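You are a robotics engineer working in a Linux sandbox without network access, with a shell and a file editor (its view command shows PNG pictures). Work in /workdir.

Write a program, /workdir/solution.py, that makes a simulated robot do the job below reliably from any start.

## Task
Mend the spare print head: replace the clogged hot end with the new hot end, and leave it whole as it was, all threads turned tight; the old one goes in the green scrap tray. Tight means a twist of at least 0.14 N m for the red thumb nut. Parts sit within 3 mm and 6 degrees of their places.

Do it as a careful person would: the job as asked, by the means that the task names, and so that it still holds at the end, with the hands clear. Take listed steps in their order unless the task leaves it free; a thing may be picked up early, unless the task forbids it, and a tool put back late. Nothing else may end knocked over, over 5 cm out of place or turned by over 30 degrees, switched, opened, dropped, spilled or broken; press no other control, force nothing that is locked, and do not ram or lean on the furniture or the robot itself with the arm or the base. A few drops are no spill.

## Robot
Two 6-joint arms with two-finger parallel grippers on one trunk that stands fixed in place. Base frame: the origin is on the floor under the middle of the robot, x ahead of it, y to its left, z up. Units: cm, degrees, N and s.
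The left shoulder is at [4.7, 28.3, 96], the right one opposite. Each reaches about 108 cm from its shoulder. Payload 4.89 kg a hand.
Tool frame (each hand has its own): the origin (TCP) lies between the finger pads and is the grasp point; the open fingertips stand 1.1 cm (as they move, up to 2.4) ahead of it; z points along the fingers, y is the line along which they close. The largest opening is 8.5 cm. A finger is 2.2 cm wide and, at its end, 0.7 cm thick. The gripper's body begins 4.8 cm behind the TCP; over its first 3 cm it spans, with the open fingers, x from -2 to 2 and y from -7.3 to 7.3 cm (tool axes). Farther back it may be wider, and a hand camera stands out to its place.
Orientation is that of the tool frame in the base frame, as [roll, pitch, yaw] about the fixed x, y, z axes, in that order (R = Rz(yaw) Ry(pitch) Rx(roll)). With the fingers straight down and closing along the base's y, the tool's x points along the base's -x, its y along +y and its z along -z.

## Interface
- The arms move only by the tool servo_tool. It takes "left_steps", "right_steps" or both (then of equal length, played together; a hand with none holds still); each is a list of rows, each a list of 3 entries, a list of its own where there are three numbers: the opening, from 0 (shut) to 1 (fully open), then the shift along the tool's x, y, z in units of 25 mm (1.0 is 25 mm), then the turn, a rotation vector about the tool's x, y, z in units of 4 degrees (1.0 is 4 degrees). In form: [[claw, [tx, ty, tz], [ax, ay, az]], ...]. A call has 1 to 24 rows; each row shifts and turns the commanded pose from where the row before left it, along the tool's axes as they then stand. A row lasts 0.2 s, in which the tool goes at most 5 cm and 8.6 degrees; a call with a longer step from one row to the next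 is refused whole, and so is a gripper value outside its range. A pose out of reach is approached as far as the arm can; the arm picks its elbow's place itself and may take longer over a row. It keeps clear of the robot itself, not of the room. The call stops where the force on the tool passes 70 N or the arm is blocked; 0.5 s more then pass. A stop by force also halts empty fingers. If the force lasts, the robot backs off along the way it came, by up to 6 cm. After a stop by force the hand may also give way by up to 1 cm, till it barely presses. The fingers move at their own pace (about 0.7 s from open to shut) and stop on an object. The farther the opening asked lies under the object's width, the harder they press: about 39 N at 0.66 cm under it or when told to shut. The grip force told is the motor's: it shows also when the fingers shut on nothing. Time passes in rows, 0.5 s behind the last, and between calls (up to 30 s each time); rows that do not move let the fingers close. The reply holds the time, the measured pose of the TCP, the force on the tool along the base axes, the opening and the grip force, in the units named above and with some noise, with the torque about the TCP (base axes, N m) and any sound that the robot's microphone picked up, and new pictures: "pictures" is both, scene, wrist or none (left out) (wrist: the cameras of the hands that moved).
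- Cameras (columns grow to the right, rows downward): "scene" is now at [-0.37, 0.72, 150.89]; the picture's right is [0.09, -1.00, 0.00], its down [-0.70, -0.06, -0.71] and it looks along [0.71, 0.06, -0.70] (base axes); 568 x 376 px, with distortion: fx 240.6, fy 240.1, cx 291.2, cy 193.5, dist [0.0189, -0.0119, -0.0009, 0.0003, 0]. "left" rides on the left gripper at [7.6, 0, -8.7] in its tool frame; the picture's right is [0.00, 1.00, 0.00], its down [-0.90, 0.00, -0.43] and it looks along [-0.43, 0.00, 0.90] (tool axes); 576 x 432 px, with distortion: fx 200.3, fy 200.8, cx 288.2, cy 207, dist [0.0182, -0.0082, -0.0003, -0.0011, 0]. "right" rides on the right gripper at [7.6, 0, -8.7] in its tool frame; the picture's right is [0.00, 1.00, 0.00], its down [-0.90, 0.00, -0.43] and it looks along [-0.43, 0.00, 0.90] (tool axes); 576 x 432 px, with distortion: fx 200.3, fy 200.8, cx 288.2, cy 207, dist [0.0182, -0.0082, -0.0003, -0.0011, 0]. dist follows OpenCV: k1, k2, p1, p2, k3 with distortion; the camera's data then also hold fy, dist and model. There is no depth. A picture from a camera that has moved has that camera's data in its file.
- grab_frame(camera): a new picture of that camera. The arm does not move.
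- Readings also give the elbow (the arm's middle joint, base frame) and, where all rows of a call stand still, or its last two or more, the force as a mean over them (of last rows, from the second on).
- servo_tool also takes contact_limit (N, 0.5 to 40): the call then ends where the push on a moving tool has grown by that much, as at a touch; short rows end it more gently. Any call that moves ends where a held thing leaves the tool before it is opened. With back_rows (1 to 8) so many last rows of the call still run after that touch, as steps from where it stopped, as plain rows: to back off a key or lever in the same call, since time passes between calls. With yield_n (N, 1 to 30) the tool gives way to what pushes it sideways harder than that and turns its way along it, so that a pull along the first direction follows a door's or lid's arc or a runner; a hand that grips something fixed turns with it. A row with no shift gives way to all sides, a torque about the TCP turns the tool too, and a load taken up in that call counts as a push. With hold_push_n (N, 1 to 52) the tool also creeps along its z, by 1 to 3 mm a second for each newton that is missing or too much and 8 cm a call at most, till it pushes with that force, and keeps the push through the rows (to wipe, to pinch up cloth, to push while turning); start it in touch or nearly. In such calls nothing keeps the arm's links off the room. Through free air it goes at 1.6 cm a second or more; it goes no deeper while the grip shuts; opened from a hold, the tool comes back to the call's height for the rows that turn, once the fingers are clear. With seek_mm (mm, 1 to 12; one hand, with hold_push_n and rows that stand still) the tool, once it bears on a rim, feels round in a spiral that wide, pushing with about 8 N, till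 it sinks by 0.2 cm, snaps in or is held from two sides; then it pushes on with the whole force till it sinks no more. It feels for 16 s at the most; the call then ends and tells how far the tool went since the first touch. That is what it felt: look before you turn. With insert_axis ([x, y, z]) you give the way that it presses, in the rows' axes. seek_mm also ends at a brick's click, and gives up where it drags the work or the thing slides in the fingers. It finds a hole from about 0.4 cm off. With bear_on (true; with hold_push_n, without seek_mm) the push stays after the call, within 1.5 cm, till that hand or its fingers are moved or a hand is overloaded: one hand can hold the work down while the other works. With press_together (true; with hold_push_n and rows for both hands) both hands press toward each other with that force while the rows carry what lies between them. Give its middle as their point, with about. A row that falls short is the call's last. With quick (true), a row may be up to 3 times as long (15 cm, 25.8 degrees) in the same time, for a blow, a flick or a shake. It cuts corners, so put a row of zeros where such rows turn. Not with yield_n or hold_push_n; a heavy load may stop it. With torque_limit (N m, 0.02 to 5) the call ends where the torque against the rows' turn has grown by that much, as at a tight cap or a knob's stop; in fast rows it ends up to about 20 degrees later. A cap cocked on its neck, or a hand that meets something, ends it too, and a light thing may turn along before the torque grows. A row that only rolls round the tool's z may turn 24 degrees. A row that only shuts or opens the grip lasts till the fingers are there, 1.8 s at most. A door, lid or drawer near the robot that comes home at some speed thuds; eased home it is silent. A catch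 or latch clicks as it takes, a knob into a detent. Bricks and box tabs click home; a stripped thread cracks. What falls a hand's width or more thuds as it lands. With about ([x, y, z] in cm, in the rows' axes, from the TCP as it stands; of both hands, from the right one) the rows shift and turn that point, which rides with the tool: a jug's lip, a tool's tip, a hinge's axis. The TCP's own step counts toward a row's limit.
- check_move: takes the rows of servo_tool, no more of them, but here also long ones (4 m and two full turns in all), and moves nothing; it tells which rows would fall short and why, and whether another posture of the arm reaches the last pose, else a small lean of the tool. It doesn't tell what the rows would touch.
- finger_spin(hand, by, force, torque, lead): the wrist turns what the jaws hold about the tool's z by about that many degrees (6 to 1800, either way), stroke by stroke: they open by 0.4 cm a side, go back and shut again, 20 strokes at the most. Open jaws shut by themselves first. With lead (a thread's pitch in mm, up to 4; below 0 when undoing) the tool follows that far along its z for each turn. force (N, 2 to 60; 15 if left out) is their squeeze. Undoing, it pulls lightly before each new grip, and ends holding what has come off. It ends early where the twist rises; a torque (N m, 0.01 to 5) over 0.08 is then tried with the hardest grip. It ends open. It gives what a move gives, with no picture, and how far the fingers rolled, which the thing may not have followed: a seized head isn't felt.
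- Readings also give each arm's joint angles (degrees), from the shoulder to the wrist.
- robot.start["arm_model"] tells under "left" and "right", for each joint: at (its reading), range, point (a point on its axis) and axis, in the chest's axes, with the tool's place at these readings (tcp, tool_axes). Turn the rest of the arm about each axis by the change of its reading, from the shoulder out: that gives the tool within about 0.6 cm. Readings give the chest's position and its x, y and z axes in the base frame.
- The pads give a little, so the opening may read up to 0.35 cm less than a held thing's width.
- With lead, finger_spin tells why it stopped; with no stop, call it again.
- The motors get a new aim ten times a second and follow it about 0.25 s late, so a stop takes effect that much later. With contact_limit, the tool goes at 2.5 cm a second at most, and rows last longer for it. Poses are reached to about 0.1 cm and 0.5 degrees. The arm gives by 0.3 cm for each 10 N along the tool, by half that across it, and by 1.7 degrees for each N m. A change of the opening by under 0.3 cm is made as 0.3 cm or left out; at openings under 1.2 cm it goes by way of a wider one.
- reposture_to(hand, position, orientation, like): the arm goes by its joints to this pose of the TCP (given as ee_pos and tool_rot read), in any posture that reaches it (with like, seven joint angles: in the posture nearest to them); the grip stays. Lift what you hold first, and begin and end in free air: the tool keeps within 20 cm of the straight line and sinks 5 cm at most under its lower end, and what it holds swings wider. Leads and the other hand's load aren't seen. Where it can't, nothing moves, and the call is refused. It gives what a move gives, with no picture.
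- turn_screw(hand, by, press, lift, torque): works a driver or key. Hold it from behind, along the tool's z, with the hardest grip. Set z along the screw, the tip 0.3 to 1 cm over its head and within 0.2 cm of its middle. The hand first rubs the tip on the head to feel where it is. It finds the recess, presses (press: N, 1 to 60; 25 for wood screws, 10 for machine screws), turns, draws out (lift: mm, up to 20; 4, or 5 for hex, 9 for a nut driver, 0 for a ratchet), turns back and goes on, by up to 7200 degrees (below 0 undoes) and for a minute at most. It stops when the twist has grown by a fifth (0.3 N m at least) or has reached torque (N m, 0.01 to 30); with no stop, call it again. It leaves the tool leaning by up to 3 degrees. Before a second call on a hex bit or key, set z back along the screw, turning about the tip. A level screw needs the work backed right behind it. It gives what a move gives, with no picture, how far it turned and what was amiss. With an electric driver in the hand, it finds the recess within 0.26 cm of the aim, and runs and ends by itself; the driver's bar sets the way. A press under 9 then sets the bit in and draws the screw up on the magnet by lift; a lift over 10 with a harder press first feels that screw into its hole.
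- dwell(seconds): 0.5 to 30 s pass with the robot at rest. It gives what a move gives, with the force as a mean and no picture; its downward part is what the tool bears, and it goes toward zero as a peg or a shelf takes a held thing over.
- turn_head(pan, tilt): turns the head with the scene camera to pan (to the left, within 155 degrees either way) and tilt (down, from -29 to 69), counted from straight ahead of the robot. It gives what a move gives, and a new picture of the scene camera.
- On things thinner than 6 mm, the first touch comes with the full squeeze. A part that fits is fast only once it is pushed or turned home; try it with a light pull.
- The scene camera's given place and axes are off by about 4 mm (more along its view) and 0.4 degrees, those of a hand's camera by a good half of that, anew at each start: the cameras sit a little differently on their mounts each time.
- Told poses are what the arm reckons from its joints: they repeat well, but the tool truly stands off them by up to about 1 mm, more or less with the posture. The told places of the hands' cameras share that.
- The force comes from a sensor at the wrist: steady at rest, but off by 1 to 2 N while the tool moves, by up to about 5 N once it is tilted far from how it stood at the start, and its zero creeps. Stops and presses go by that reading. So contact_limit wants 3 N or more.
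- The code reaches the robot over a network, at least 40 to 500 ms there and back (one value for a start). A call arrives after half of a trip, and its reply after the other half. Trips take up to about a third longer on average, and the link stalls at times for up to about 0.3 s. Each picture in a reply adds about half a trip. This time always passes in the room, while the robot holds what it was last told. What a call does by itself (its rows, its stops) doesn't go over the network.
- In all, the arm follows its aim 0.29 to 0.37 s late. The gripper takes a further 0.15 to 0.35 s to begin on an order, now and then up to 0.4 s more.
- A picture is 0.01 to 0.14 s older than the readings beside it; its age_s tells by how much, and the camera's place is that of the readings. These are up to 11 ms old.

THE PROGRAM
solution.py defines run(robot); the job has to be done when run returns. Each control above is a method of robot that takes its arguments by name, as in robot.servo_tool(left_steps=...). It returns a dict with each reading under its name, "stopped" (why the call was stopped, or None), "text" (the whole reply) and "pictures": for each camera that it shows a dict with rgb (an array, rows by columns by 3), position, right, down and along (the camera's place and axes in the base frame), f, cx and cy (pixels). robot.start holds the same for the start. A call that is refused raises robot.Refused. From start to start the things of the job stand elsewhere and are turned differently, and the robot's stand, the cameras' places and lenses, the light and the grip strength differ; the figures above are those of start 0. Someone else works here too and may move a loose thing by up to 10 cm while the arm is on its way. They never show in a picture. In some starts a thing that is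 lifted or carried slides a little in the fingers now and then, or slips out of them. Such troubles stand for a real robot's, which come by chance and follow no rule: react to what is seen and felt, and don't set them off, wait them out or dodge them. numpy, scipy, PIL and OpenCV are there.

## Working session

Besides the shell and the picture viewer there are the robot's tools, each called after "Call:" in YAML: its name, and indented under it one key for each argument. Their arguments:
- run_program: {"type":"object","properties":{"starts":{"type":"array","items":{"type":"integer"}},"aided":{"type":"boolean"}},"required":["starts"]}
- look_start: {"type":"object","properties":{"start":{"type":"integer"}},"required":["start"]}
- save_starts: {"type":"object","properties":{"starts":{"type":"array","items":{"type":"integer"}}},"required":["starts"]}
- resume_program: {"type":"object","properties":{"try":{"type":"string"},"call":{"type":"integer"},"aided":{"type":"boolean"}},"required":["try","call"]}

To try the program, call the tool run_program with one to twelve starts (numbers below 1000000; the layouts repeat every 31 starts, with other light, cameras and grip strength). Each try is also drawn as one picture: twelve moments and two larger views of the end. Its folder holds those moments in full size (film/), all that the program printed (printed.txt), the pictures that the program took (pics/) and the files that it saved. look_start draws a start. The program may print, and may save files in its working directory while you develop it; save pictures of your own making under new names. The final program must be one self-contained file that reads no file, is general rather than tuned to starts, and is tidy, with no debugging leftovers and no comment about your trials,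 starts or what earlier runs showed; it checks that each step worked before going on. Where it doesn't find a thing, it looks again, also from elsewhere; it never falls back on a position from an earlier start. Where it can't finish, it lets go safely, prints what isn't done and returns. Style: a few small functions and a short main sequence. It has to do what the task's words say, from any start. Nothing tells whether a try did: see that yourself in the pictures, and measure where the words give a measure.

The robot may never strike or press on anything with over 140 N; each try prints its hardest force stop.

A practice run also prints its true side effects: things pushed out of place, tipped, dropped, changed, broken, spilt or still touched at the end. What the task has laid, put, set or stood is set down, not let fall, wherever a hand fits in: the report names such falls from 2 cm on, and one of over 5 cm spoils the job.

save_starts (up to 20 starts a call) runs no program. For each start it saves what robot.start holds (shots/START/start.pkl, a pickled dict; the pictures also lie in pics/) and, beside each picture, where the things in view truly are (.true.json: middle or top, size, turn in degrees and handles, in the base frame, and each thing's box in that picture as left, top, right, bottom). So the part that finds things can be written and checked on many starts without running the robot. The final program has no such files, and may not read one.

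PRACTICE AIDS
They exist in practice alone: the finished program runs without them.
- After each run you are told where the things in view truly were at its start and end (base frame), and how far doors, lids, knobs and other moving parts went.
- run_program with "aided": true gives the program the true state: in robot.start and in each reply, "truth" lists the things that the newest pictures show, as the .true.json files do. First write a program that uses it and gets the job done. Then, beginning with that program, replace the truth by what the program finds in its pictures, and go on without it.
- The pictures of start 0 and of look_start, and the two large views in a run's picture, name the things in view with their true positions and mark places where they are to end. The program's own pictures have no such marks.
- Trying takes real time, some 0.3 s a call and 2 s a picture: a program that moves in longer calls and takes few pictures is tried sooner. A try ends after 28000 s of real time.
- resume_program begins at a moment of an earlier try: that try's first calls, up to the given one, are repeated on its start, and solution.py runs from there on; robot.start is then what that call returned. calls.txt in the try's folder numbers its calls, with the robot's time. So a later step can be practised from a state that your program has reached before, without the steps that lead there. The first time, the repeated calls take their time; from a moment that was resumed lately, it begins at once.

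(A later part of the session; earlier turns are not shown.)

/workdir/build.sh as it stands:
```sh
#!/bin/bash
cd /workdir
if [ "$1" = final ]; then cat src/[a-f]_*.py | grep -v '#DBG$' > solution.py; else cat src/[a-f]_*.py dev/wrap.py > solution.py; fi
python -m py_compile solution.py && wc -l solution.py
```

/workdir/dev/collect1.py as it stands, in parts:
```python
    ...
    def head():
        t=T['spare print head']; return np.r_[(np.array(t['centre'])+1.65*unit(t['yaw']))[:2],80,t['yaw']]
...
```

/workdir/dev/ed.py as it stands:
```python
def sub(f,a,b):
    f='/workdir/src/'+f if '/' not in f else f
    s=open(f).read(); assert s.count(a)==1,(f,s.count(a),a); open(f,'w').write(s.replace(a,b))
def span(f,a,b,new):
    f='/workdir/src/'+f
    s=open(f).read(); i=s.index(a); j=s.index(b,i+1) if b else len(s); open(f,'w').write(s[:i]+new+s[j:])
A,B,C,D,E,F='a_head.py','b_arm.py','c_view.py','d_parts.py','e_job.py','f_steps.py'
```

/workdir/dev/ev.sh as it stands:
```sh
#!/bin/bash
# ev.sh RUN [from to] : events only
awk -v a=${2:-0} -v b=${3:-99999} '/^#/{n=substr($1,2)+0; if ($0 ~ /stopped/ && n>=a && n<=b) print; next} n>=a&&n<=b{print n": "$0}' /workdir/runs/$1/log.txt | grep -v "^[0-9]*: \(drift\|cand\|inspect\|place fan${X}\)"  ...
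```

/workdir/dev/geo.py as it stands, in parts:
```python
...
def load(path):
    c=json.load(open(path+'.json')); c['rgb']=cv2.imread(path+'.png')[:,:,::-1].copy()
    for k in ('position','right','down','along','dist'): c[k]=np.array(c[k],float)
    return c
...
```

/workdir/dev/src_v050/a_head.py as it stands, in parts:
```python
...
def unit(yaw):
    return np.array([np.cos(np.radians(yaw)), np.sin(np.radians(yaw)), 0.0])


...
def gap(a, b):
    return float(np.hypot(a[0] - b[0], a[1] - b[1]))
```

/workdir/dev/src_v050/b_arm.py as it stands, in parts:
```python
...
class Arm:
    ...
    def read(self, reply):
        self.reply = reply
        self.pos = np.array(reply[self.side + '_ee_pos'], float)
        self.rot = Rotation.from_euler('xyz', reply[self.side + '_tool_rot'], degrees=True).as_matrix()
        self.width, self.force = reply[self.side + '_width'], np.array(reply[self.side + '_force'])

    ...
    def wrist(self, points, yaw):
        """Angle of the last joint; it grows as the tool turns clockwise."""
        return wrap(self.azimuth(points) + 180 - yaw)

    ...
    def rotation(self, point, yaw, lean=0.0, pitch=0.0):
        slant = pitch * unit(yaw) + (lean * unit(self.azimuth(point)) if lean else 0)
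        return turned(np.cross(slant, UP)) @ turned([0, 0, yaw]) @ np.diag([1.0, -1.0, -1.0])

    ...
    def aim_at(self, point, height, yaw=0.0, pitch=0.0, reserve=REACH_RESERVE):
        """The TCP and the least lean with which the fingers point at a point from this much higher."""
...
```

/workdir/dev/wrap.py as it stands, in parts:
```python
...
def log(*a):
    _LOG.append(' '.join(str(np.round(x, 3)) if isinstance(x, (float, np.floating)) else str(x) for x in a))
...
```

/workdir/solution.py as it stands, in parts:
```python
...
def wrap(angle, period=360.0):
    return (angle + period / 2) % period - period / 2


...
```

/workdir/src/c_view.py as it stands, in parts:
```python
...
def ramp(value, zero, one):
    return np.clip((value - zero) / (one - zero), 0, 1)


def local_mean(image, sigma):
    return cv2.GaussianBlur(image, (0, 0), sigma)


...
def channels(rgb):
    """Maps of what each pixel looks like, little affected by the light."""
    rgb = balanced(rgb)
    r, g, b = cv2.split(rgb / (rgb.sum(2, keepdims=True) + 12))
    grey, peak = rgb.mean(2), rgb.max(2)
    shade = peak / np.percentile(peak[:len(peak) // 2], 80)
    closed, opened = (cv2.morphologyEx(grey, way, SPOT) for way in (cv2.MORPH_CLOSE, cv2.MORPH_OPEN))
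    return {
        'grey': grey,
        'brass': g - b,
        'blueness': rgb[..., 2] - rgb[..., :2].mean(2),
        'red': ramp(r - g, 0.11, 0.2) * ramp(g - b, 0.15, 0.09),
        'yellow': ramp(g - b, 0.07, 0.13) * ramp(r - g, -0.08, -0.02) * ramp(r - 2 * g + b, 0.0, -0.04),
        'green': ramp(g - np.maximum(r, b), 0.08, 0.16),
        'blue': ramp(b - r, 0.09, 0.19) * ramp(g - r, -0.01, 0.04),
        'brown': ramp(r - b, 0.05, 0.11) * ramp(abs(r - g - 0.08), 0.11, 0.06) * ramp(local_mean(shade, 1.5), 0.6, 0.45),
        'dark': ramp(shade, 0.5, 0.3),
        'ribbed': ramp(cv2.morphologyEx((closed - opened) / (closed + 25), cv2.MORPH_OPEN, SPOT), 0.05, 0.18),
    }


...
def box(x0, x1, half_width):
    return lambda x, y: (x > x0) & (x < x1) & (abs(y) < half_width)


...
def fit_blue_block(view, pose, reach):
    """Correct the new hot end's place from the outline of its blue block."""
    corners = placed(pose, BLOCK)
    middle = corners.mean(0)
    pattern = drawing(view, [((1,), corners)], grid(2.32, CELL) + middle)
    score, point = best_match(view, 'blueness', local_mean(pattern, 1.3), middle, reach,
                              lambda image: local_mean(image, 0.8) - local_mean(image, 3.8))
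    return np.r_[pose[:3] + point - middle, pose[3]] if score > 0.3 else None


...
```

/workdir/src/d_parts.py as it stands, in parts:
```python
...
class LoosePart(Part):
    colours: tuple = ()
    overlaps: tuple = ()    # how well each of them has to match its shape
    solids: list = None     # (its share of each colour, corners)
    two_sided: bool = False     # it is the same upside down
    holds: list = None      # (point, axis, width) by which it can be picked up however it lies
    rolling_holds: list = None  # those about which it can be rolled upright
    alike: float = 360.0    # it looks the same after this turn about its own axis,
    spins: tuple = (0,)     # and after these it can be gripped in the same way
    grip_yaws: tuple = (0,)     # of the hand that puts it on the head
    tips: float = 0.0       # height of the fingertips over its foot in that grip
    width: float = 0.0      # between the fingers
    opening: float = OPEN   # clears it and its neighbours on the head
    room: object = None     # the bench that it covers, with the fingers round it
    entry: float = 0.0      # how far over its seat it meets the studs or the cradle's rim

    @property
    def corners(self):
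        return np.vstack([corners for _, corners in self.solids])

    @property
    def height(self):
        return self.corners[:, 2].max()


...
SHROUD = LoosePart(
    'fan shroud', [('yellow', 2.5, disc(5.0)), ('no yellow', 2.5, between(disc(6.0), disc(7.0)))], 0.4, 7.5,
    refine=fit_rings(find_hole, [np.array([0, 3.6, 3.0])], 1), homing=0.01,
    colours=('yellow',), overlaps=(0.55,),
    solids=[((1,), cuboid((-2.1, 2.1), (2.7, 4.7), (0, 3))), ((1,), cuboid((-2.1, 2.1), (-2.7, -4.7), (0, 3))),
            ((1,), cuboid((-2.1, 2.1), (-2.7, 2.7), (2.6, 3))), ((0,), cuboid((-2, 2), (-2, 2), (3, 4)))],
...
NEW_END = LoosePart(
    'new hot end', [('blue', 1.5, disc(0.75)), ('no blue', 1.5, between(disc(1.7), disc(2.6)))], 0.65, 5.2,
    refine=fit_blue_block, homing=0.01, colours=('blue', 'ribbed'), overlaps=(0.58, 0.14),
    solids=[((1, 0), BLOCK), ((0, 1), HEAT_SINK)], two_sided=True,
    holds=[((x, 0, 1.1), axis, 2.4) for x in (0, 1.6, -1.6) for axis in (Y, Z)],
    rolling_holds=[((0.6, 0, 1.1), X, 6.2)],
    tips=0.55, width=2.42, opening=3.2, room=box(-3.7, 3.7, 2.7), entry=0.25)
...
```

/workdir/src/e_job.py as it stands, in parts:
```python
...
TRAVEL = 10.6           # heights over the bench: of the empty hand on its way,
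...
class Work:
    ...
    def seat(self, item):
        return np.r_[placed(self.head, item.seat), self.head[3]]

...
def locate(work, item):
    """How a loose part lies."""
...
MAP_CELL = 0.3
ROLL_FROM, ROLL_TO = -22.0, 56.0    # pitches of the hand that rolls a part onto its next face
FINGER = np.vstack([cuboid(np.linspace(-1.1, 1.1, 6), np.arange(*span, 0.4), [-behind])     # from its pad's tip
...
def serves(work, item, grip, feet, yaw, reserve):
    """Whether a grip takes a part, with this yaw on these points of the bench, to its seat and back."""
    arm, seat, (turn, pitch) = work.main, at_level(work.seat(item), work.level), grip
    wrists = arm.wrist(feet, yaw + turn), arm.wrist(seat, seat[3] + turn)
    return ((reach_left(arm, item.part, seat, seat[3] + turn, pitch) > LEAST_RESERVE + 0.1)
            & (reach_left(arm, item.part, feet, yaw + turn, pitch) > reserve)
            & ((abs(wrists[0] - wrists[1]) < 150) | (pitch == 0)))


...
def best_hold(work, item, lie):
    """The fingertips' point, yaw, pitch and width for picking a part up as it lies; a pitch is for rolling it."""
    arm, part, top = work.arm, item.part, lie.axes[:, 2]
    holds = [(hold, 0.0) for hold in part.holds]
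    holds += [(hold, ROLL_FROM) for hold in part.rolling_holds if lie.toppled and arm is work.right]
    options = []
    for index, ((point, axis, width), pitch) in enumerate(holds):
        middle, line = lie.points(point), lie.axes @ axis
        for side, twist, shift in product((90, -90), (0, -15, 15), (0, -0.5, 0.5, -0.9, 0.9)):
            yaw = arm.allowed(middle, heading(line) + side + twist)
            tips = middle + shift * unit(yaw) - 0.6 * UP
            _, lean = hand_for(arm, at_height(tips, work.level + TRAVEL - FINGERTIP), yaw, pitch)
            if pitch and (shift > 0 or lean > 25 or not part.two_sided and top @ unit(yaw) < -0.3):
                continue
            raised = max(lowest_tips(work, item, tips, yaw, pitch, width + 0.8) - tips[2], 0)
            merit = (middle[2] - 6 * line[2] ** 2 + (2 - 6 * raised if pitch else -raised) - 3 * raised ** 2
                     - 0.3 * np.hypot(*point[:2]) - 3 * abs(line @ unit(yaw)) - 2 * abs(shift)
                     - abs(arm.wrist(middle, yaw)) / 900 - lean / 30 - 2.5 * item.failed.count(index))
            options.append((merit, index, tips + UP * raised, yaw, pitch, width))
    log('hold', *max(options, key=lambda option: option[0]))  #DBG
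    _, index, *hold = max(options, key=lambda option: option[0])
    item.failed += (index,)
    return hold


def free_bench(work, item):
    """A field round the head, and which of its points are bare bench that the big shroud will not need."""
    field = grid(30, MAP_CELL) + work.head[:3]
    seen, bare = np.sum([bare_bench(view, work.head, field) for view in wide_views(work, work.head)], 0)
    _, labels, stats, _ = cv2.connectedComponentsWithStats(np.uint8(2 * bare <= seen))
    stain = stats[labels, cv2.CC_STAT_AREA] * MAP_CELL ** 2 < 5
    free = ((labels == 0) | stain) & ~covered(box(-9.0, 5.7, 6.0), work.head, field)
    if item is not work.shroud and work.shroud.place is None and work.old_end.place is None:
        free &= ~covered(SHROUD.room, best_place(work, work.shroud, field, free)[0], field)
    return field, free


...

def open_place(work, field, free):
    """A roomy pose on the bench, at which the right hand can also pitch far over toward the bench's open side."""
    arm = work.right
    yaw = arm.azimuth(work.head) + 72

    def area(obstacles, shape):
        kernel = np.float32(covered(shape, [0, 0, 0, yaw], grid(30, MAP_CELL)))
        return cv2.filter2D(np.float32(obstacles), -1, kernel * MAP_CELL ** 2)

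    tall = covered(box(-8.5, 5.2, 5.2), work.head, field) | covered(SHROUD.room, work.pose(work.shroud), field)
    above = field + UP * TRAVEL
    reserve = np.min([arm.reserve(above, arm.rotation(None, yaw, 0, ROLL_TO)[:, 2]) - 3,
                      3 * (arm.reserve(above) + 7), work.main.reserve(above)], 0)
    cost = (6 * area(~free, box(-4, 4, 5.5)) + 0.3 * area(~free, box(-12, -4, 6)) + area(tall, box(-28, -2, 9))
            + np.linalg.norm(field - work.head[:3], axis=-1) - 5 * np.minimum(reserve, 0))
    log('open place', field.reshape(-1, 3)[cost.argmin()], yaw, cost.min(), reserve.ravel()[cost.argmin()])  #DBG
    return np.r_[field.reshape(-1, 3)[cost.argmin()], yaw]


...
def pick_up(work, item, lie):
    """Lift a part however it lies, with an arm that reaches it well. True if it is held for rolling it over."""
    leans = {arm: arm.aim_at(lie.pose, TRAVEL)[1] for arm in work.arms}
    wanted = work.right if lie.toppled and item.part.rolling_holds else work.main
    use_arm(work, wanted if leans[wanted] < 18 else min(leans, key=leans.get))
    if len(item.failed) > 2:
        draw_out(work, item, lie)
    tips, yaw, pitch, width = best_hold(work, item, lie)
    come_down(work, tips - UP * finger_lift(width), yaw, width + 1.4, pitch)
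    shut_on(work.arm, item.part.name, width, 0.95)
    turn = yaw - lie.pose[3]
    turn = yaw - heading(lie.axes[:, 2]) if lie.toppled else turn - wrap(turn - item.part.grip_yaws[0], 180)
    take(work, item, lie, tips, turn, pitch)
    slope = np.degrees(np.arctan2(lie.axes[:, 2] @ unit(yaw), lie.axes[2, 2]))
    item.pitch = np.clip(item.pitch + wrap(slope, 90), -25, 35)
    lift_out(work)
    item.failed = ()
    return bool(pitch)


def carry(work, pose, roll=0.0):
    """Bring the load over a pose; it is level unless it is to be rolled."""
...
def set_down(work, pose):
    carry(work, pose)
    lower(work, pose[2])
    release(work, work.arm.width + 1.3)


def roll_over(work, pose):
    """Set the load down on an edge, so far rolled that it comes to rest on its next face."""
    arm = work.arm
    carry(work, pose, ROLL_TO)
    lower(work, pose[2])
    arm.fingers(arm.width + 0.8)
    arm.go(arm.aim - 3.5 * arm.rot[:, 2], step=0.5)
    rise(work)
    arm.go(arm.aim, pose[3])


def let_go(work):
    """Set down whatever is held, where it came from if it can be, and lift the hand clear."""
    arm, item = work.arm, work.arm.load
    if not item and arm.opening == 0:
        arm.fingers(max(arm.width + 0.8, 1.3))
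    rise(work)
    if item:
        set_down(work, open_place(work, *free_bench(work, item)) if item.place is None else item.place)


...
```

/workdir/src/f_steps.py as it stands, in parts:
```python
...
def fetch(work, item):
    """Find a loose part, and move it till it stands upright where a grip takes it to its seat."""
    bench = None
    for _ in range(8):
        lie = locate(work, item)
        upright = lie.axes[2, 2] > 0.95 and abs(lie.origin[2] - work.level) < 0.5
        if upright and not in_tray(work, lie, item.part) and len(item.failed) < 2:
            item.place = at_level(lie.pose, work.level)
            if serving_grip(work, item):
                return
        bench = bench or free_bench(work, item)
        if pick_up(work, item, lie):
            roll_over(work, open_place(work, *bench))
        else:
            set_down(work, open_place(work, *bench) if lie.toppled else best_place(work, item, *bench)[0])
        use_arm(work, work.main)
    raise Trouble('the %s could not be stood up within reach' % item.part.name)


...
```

```bash
cd /workdir && cat > /tmp/e1.py <<'EOF'
exec(open('dev/ed.py').read())
sub(C,"'blueness': rgb[..., 2] - rgb[..., :2].mean(2),","'blueness': ramp((rgb[..., 2] - rgb[..., :2].mean(2)) / (rgb[..., 2] + 100), 0.08, 0.28),")
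sub(C,"local_mean(image, 3.8))","local_mean(image, 6.0))")
sub(C,"if score > 0.3 else None","if score > 0.35 else None")
sub(D,"""    alike: float = 360.0 ""","""    roll: float = 56.0      # the hand's pitch at the end of that roll
    alike: float = 360.0 """)
sub(D,"rolling_holds=[((0.6, 0, 1.1), X, 6.2)],","rolling_holds=[((0.6, 0, 1.1), X, 6.2)], roll=40.0,")
sub(E,"ROLL_FROM, ROLL_TO = -22.0, 56.0    # pitches of the hand that rolls a part onto its next face","ROLL_FROM = -22.0       # pitch of the hand that takes a part to roll it onto its next face")
sub(E,"""            & ((abs(wrists[0] - wrists[1]) < 150) | (pitch == 0)))""","""            & ((abs(wrists[0] - wrists[1]) < 150) | (pitch == 0) | (item.part is not SHROUD)))""")
sub(E,"""    wrists = arm.wrist(feet, yaw + turn), arm.wrist(seat, seat[3] + turn)
    return""","""    swing = abs(arm.wrist(feet, yaw + turn) - arm.wrist(seat, seat[3] + turn))
    return""")
sub(E,"""            & ((abs(wrists[0] - wrists[1]) < 150) | (pitch == 0) | (item.part is not SHROUD)))""","""            & ((swing < 150) | (pitch == 0) | (item.part is not SHROUD)))    # a long swing tips a pitched load""")
sub(E,"""                     - abs(arm.wrist(middle, yaw)) / 900 - lean / 30 - 2.5 * item.failed.count(index))""","""                     - abs(arm.wrist(middle, yaw)) / 900 - lean / 30 - 2.5 * item.failed.count(index)
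                     + 0.3 * (part is NEW_END) * lie.axes[:, 0] @ unit(yaw))""")
sub(E,"def open_place(work, field, free):","def open_place(work, part, field, free):")
sub(E,"arm.rotation(None, yaw, 0, ROLL_TO)","arm.rotation(None, yaw, 0, part.roll)")
sub(E,"""    cost = (6 * area(~free, box(-4, 4, 5.5)) + 0.3 * area(~free, box(-12, -4, 6)) + area(tall, box(-28, -2, 9))
            + np.linalg.norm(field - work.head[:3], axis=-1) - 5 * np.minimum(reserve, 0))""","""    under_hand = box(28 - part.roll, -2, 9)     # the farther over, the longer it lies low
    cost = (6 * area(~free, box(-4, 4, 5.5)) + 0.3 * area(~free, box(-12, -4, 6)) + area(tall, under_hand)
            + np.linalg.norm(field - work.head[:3], axis=-1) - 8 * np.minimum(reserve, 0))""")
sub(E,"carry(work, pose, ROLL_TO)","carry(work, pose, arm.load.part.roll)")
sub(E,"open_place(work, *free_bench(work, item))","open_place(work, item.part, *free_bench(work, item))")
sub(F,"roll_over(work, open_place(work, *bench))","roll_over(work, open_place(work, item.part, *bench))")
sub(F,"set_down(work, open_place(work, *bench) if","set_down(work, open_place(work, item.part, *bench) if")
sub(E,"""    leans = {arm: arm.aim_at(lie.pose, TRAVEL)[1] for arm in work.arms}
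""","""    for other in work.items:        # its neighbours may have been moved, too
        if other is not item and other.place is not None and gap(other.place, lie.origin) < 7:
            locate(work, other)
    leans = {arm: arm.aim_at(lie.pose, TRAVEL)[1] for arm in work.arms}
""")
sub(E,"""    _, labels, stats, _ = cv2.connectedComponentsWithStats(np.uint8(2 * bare <= seen))
""","""    _, labels, stats, _ = cv2.connectedComponentsWithStats(np.uint8(2 * bare <= seen))
""")
EOF
python /tmp/e1.py && ./build.sh && cat dev/mkdrop.py | head -60
```

```text
1479 solution.py
"""mkdrop.py RUN 'PLAN' : state just before the shroud comes off"""
import re, sys, glob
import numpy as np
run, plan = sys.argv[1], sys.argv[2]
T, nuts, n = {}, [], 0
for l in open('/workdir/runs/%s/log.txt' % run):
    if l.startswith('STEP take_off fan shroud'): break
    m = re.match(r'#(\d+) (?:t\S+ ([lr]))?', l)
    if m:
        n = int(m[1]); side = m[2] or side
    if l.startswith('calibrate'): mount = [float(v) for v in l.split('[')[1].split(']')[0].split()][:6]
    if l.startswith('inspect print head ['): head = [float(v) for v in l.split('[')[1].split(']')[0].split()]
    m = re.match(r'\s+TRUTH (new hot end|green scrap tray) .*?(\(\([^()]*\), [^()]*\))$', l.rstrip())
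    if m: T[m[1]] = eval(m[2])
    if 'TRUTH nuts' in l:
        v = eval(l.split('nuts')[1]); nuts = v if len(v) == 2 else nuts
P = lambda v: (v[0][0], v[0][1], 80.0, v[1])
code = 'STATE = %r\nPLAN = %s\n' % (dict(side=side, mount=mount, head=head, tray=P(T['green scrap tray']), places={0: P(nuts[0]), 1: P(nuts[1]), 4: P(T['new hot end'])}), plan)
code += (sys.argv[3] + '\n') if len(sys.argv) > 3 else ''
src = ''.join(open(f).read() for f in sorted(glob.glob('/workdir/src/[a-f]_*.py')))
open('/workdir/solution.py', 'w').write(src + code + open('/workdir/dev/exp_drop2.py').read() + open('/workdir/dev/wrap.py').read())
print('call', n, code)
```

```bash
cd /workdir && sed -i 's/gap(other.place, lie.origin) < 7:/gap(other.place, lie.origin) < 9.5:/' src/e_job.py && cat dev/exp_drop2.py; ls -d runs/03[578]*; 
```

```text
def run(robot):
    import os
    seed = int.from_bytes(os.urandom(2), 'big'); rng = np.random.default_rng(seed)
    robot.start['pictures'] = {s: robot.grab_frame(camera=s)['pictures'][s] for s in ('left', 'right')}
    work = Work(robot)
    arm = work.main = work.arm = work.left if STATE['side'] == 'l' else work.right
    work.head = np.array(STATE['head']); arm.mount = np.array(STATE['mount']); work.tray = np.array(STATE['tray'])
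    for k, p in STATE['places'].items():
        work.items[k].place = np.array(p, float)
    for k, mode in PLAN:
        item = work.items[k]
        if mode != 'drop':
            print(mode, attempt(work, globals()[mode], item, tries=8), robot.n); continue
        if item.place is not None and k != 3 and not attempt(work, fetch, item, tries=2):
            print('FAILED first fetch', item.part.name); return
        try:
            if item.place is None:
                bring_near(work)
                grasp(work, item, (arm.handier(work.head, work.head[3] + item.part.grip_yaws[0]) - work.head[3], 0))
            elif k == 3:
                pick_up(work, item, locate(work, item))
            else:
                grasp(work, item, serving_grip(work, item), 0.6)
            rise(work)
            spot = placed(work.head, [rng.uniform(-5, 5), rng.uniform(-6, 6), 0])
            if k == 3: spot = spot + rng.uniform(0, 1) * (work.tray[:3] - spot)
            pose = np.r_[spot, arm.azimuth(spot) + rng.choice([-70, 70])]
            carry(work, pose, rng.uniform(1, 25))
            item.place, arm.load = arm.load_pose, None
            arm.fingers(OPEN)
            arm.go(arm.aim + UP * 2, pose[3])
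        except Trouble as t:
            print('throw trouble', t)
        n = robot.n; log('THROWN', item.part.name, mode)
        ok = attempt(work, scrap if k == 3 else fetch, item, tries=8)
        print(item.part.name, mode, ok, 'calls', n, robot.n, 'place', item.place)
        if not ok: return
runs/035_start0
runs/037_start13
runs/037_start14
runs/037_start15
runs/037_start17
runs/037_start18
runs/037_start19
runs/037_start20
runs/037_start22
runs/037_start37
runs/037_start41
runs/037_start43
runs/037_start9
runs/038_start12
runs/038_start16
runs/038_start2
runs/038_start21
runs/038_start24
runs/038_start25
runs/038_start26
runs/038_start27
runs/038_start28
runs/038_start29
runs/038_start30
runs/038_start4
```

```bash
cd /workdir && cat > dev/mkdrop2.py <<'EOF'
"""mkdrop2.py RUN 'PLAN' : state just before the new hot end goes on (from an unaided log)"""
import re, sys, glob
run, plan = sys.argv[1], sys.argv[2]
vec = lambda l: [float(v) for v in l.split('[')[1].split(']')[0].split()]
places, k, n = {}, -1, 0
for l in open('/workdir/runs/%s/log.txt' % run):
    if l.startswith('STEP put_on'): break
    if l.startswith('STEP take_off'): k += 1
    m = re.match(r'#(\d+) (?:t\S+ ([lr]))?', l)
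    if m: n = int(m[1]); side = m[2] or side
    if l.startswith('calibrate'): mount = vec(l)[:6]
    if l.startswith('inspect print head ['): head = vec(l)
    if l.startswith('inspect scrap tray ['): tray = vec(l)
    if l.startswith('place') and k >= 0: places[k] = vec(l)
    if l.startswith('fit new hot end'): places[4] = vec(l.split(']', 1)[1])[:2] + [80.0, 0.0]
places[3] = tray
code = 'STATE = %r\nPLAN = %s\n' % (dict(side=side, mount=mount, head=head, tray=tray, places=places), plan)
src = ''.join(open(f).read() for f in sorted(glob.glob('/workdir/src/[a-f]_*.py')))
open('/workdir/solution.py', 'w').write(src + code + open('/workdir/dev/exp_drop2.py').read() + open('/workdir/dev/wrap.py').read())
print('call', n, code)
EOF
python dev/mkdrop2.py 051_start98 "[(4,'drop')]*8+[(4,'put_on')]"
```

```text
call 229 STATE = {'side': 'r', 'mount': [-0.04, 0.08, -0.18, -0.08, -0.02, -0.01], 'head': [85.37, -11.84, 79.89, 299.99], 'tray': [68.57, 4.36, 79.89, 315.0], 'places': {4: [74.31, -11.7, 80.0, 0.0], 0: [78.4, -19.04, 79.89, 131.74], 1: [83.0, -22.65, 79.89, 151.71], 2: [92.26, -25.04, 79.89, 151.72], 3: [68.57, 4.36, 79.89, 315.0]}}
PLAN = [(4,'drop')]*8+[(4,'put_on')]
```

Call:
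resume_program:
  try: "051_start98"
  call: 229

```text
start 98: the program ran to its end; ended at 2165 s after 830 calls; force stops 0; side effects: ph new on the floor; picture: runs/052_start98/film.png
truly, at the start (base frame, cm): spare print head middle [87.9, -9.1, 83.0], turned -60.0 degrees; new hot end middle [74.8, -11.8, 81.1], turned 171.0 degrees; fan shroud middle [88.7, -10.5, 83.6], turned -60.0 degrees; red thumb nut middle [85.6, -12.3, 85.7], turned -60.0 degrees; red thumb nut middle [91.9, -8.8, 85.7], turned -60.0 degrees; clogged hot end middle [89.0, -11.1, 83.0], turned -60.0 degrees; green scrap tray top [68.6, 4.3, 80.4], turned -45.0 degrees; cross screwdriver middle [70.0, 38.9, 92.5], turned 39.0 degrees; green scrap tray middle [68.6, 4.3, 81.1], turned -45.0 degrees; red spare gear middle [77.8, 19.1, 80.7], turned -5.0 degrees; blue spare gear middle [84.1, 17.7, 80.7], turned -25.0 degrees; yellow spare gear middle [84.8, 11.3, 80.7], turned -45.0 degrees; yellow filament offcut middle [85.0, 22.8, 80.1], turned -37.0 degrees; wiping cloth middle [52.6, 55.2, 91.3], its own corners [[35.5, 55.4, 91.3], [51.6, 38.6, 91.4], [68.8, 54.8, 91.3], [52.6, 71.6, 91.3]], 100% lying open; dryer heat dial middle [95.9, 14.6, 84.2], turned to 0.0 degrees (shut 0.0, open 240.0)
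truly, at the end (base frame, cm): spare print head middle [84.4, -10.5, 83.0], turned -58.0 degrees; new hot end middle [52.6, -15.9, 1.1], turned -177.0 degrees; fan shroud middle [92.3, -25.0, 82.0], turned 152.0 degrees; red thumb nut middle [83.1, -22.5, 81.1], turned 14.0 degrees; red thumb nut middle [78.4, -18.9, 81.1], turned 19.0 degrees; clogged hot end middle [69.1, 4.0, 81.5], turned -45.0 degrees; green scrap tray top [68.6, 4.3, 80.4], turned -45.0 degrees; wiping cloth middle [52.6, 55.2, 91.3], its own corners [[35.5, 55.4, 91.3], [51.6, 38.6, 91.4], [68.8, 54.8, 91.3], [52.6, 71.6, 91.3]], 100% lying open; cross screwdriver middle [70.0, 38.9, 92.5], turned 39.0 degrees
truly, parts that move: dryer heat dial turns from 0 (shut) to 240 (open) degrees: 0 at the start, 0 to 0 on the way, 0 at the end; dryer start button slides from 0 (shut) to 2 (open) mm: -0 at the start, -0 to -0 on the way, -0 at the end
new hot end drop True calls 17 61 place [ 71.51  -9.42  79.89 -56.63]
new hot end drop True calls 76 112 place [70.05 -7.19 79.89 -6.42]
new hot end drop True calls 127 187 place [ 71.65  -9.56  79.89 -56.53]
new hot end drop True calls 202 236 place [ 71.04  -9.39  79.89 -59.14]
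new hot end drop True calls 251 301 place [ 71.91 -10.07  79.89 -55.79]
fetch: the fingers met something on their way down
fetch: the fingers met something on their way down
fetch: the fingers met something on their way down
fetch: the new hot end had to be drawn into the open
new hot end drop True calls 316 428 place [ 72.28 -10.5   79.89 -56.98]
new hot end drop True calls 443 479 place [ 69.93  -8.09  79.89 -12.23]
fetch: the new hot end was not found
fetch: the new hot end was not found
fetch: the new hot end was not found
fetch: the new hot end was not found
fetch: the new hot end was not found
fetch: the new hot end was not found
fetch: the new hot end was not found
fetch: the new hot end was not found
new hot end drop False calls 494 830 place [ 81.   -13.64  87.18  81.09]
calls 830 time 2164.6 cpu 73
```

```bash
cd /workdir; W=130 dev/ev.sh 052_start98 0 500 | grep "THROWN\|fit new\|open place\|lower\|edge" | cut -c1-110 | awk '/open place/{print p; print; getline; print; getline; print} {p=$0}'; grep -c "edge touch" runs/052_start98/log.txt; grep "^#" runs/052_start98/log.txt | grep -c "out of reach"
```

```text
84: fit new hot end [0.89 0.77] [ 97.36 -13.09 81.25] up [ 0.77 -0.64 0.04] [ 20.94 9.74 20.56 267.44]
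97: open place [70.07 -7.64 79.89] 83.726 48.869 17.464
100: lower True 0.177
112: fit new hot end [0.88 0.81] [71.2 -7.37 81.2 ] up [ 0.02 -0.05 1. ] [ 8.6 14.42 8.65 17.43]
451: fit new hot end [0.89 0.79] [93.46 -5.72 81.29] up [ 0.87 -0.48 0.06] [ 21.06 8.57 21.56 216.08]
464: open place [70.07 -7.64 79.89] 83.726 50.516 17.464
467: lower True 0.294
479: fit new hot end [0.86 0.8 ] [71.06 -8.39 81.2 ] up [-0.02 0.05 -1. ] [10.4 14.72 10.27 26.5 ]
0
1
```

```bash
cd /workdir && ./build.sh && rm -rf dev/src_v053 && cp -r src dev/src_v053
```

```text
1479 solution.py
```

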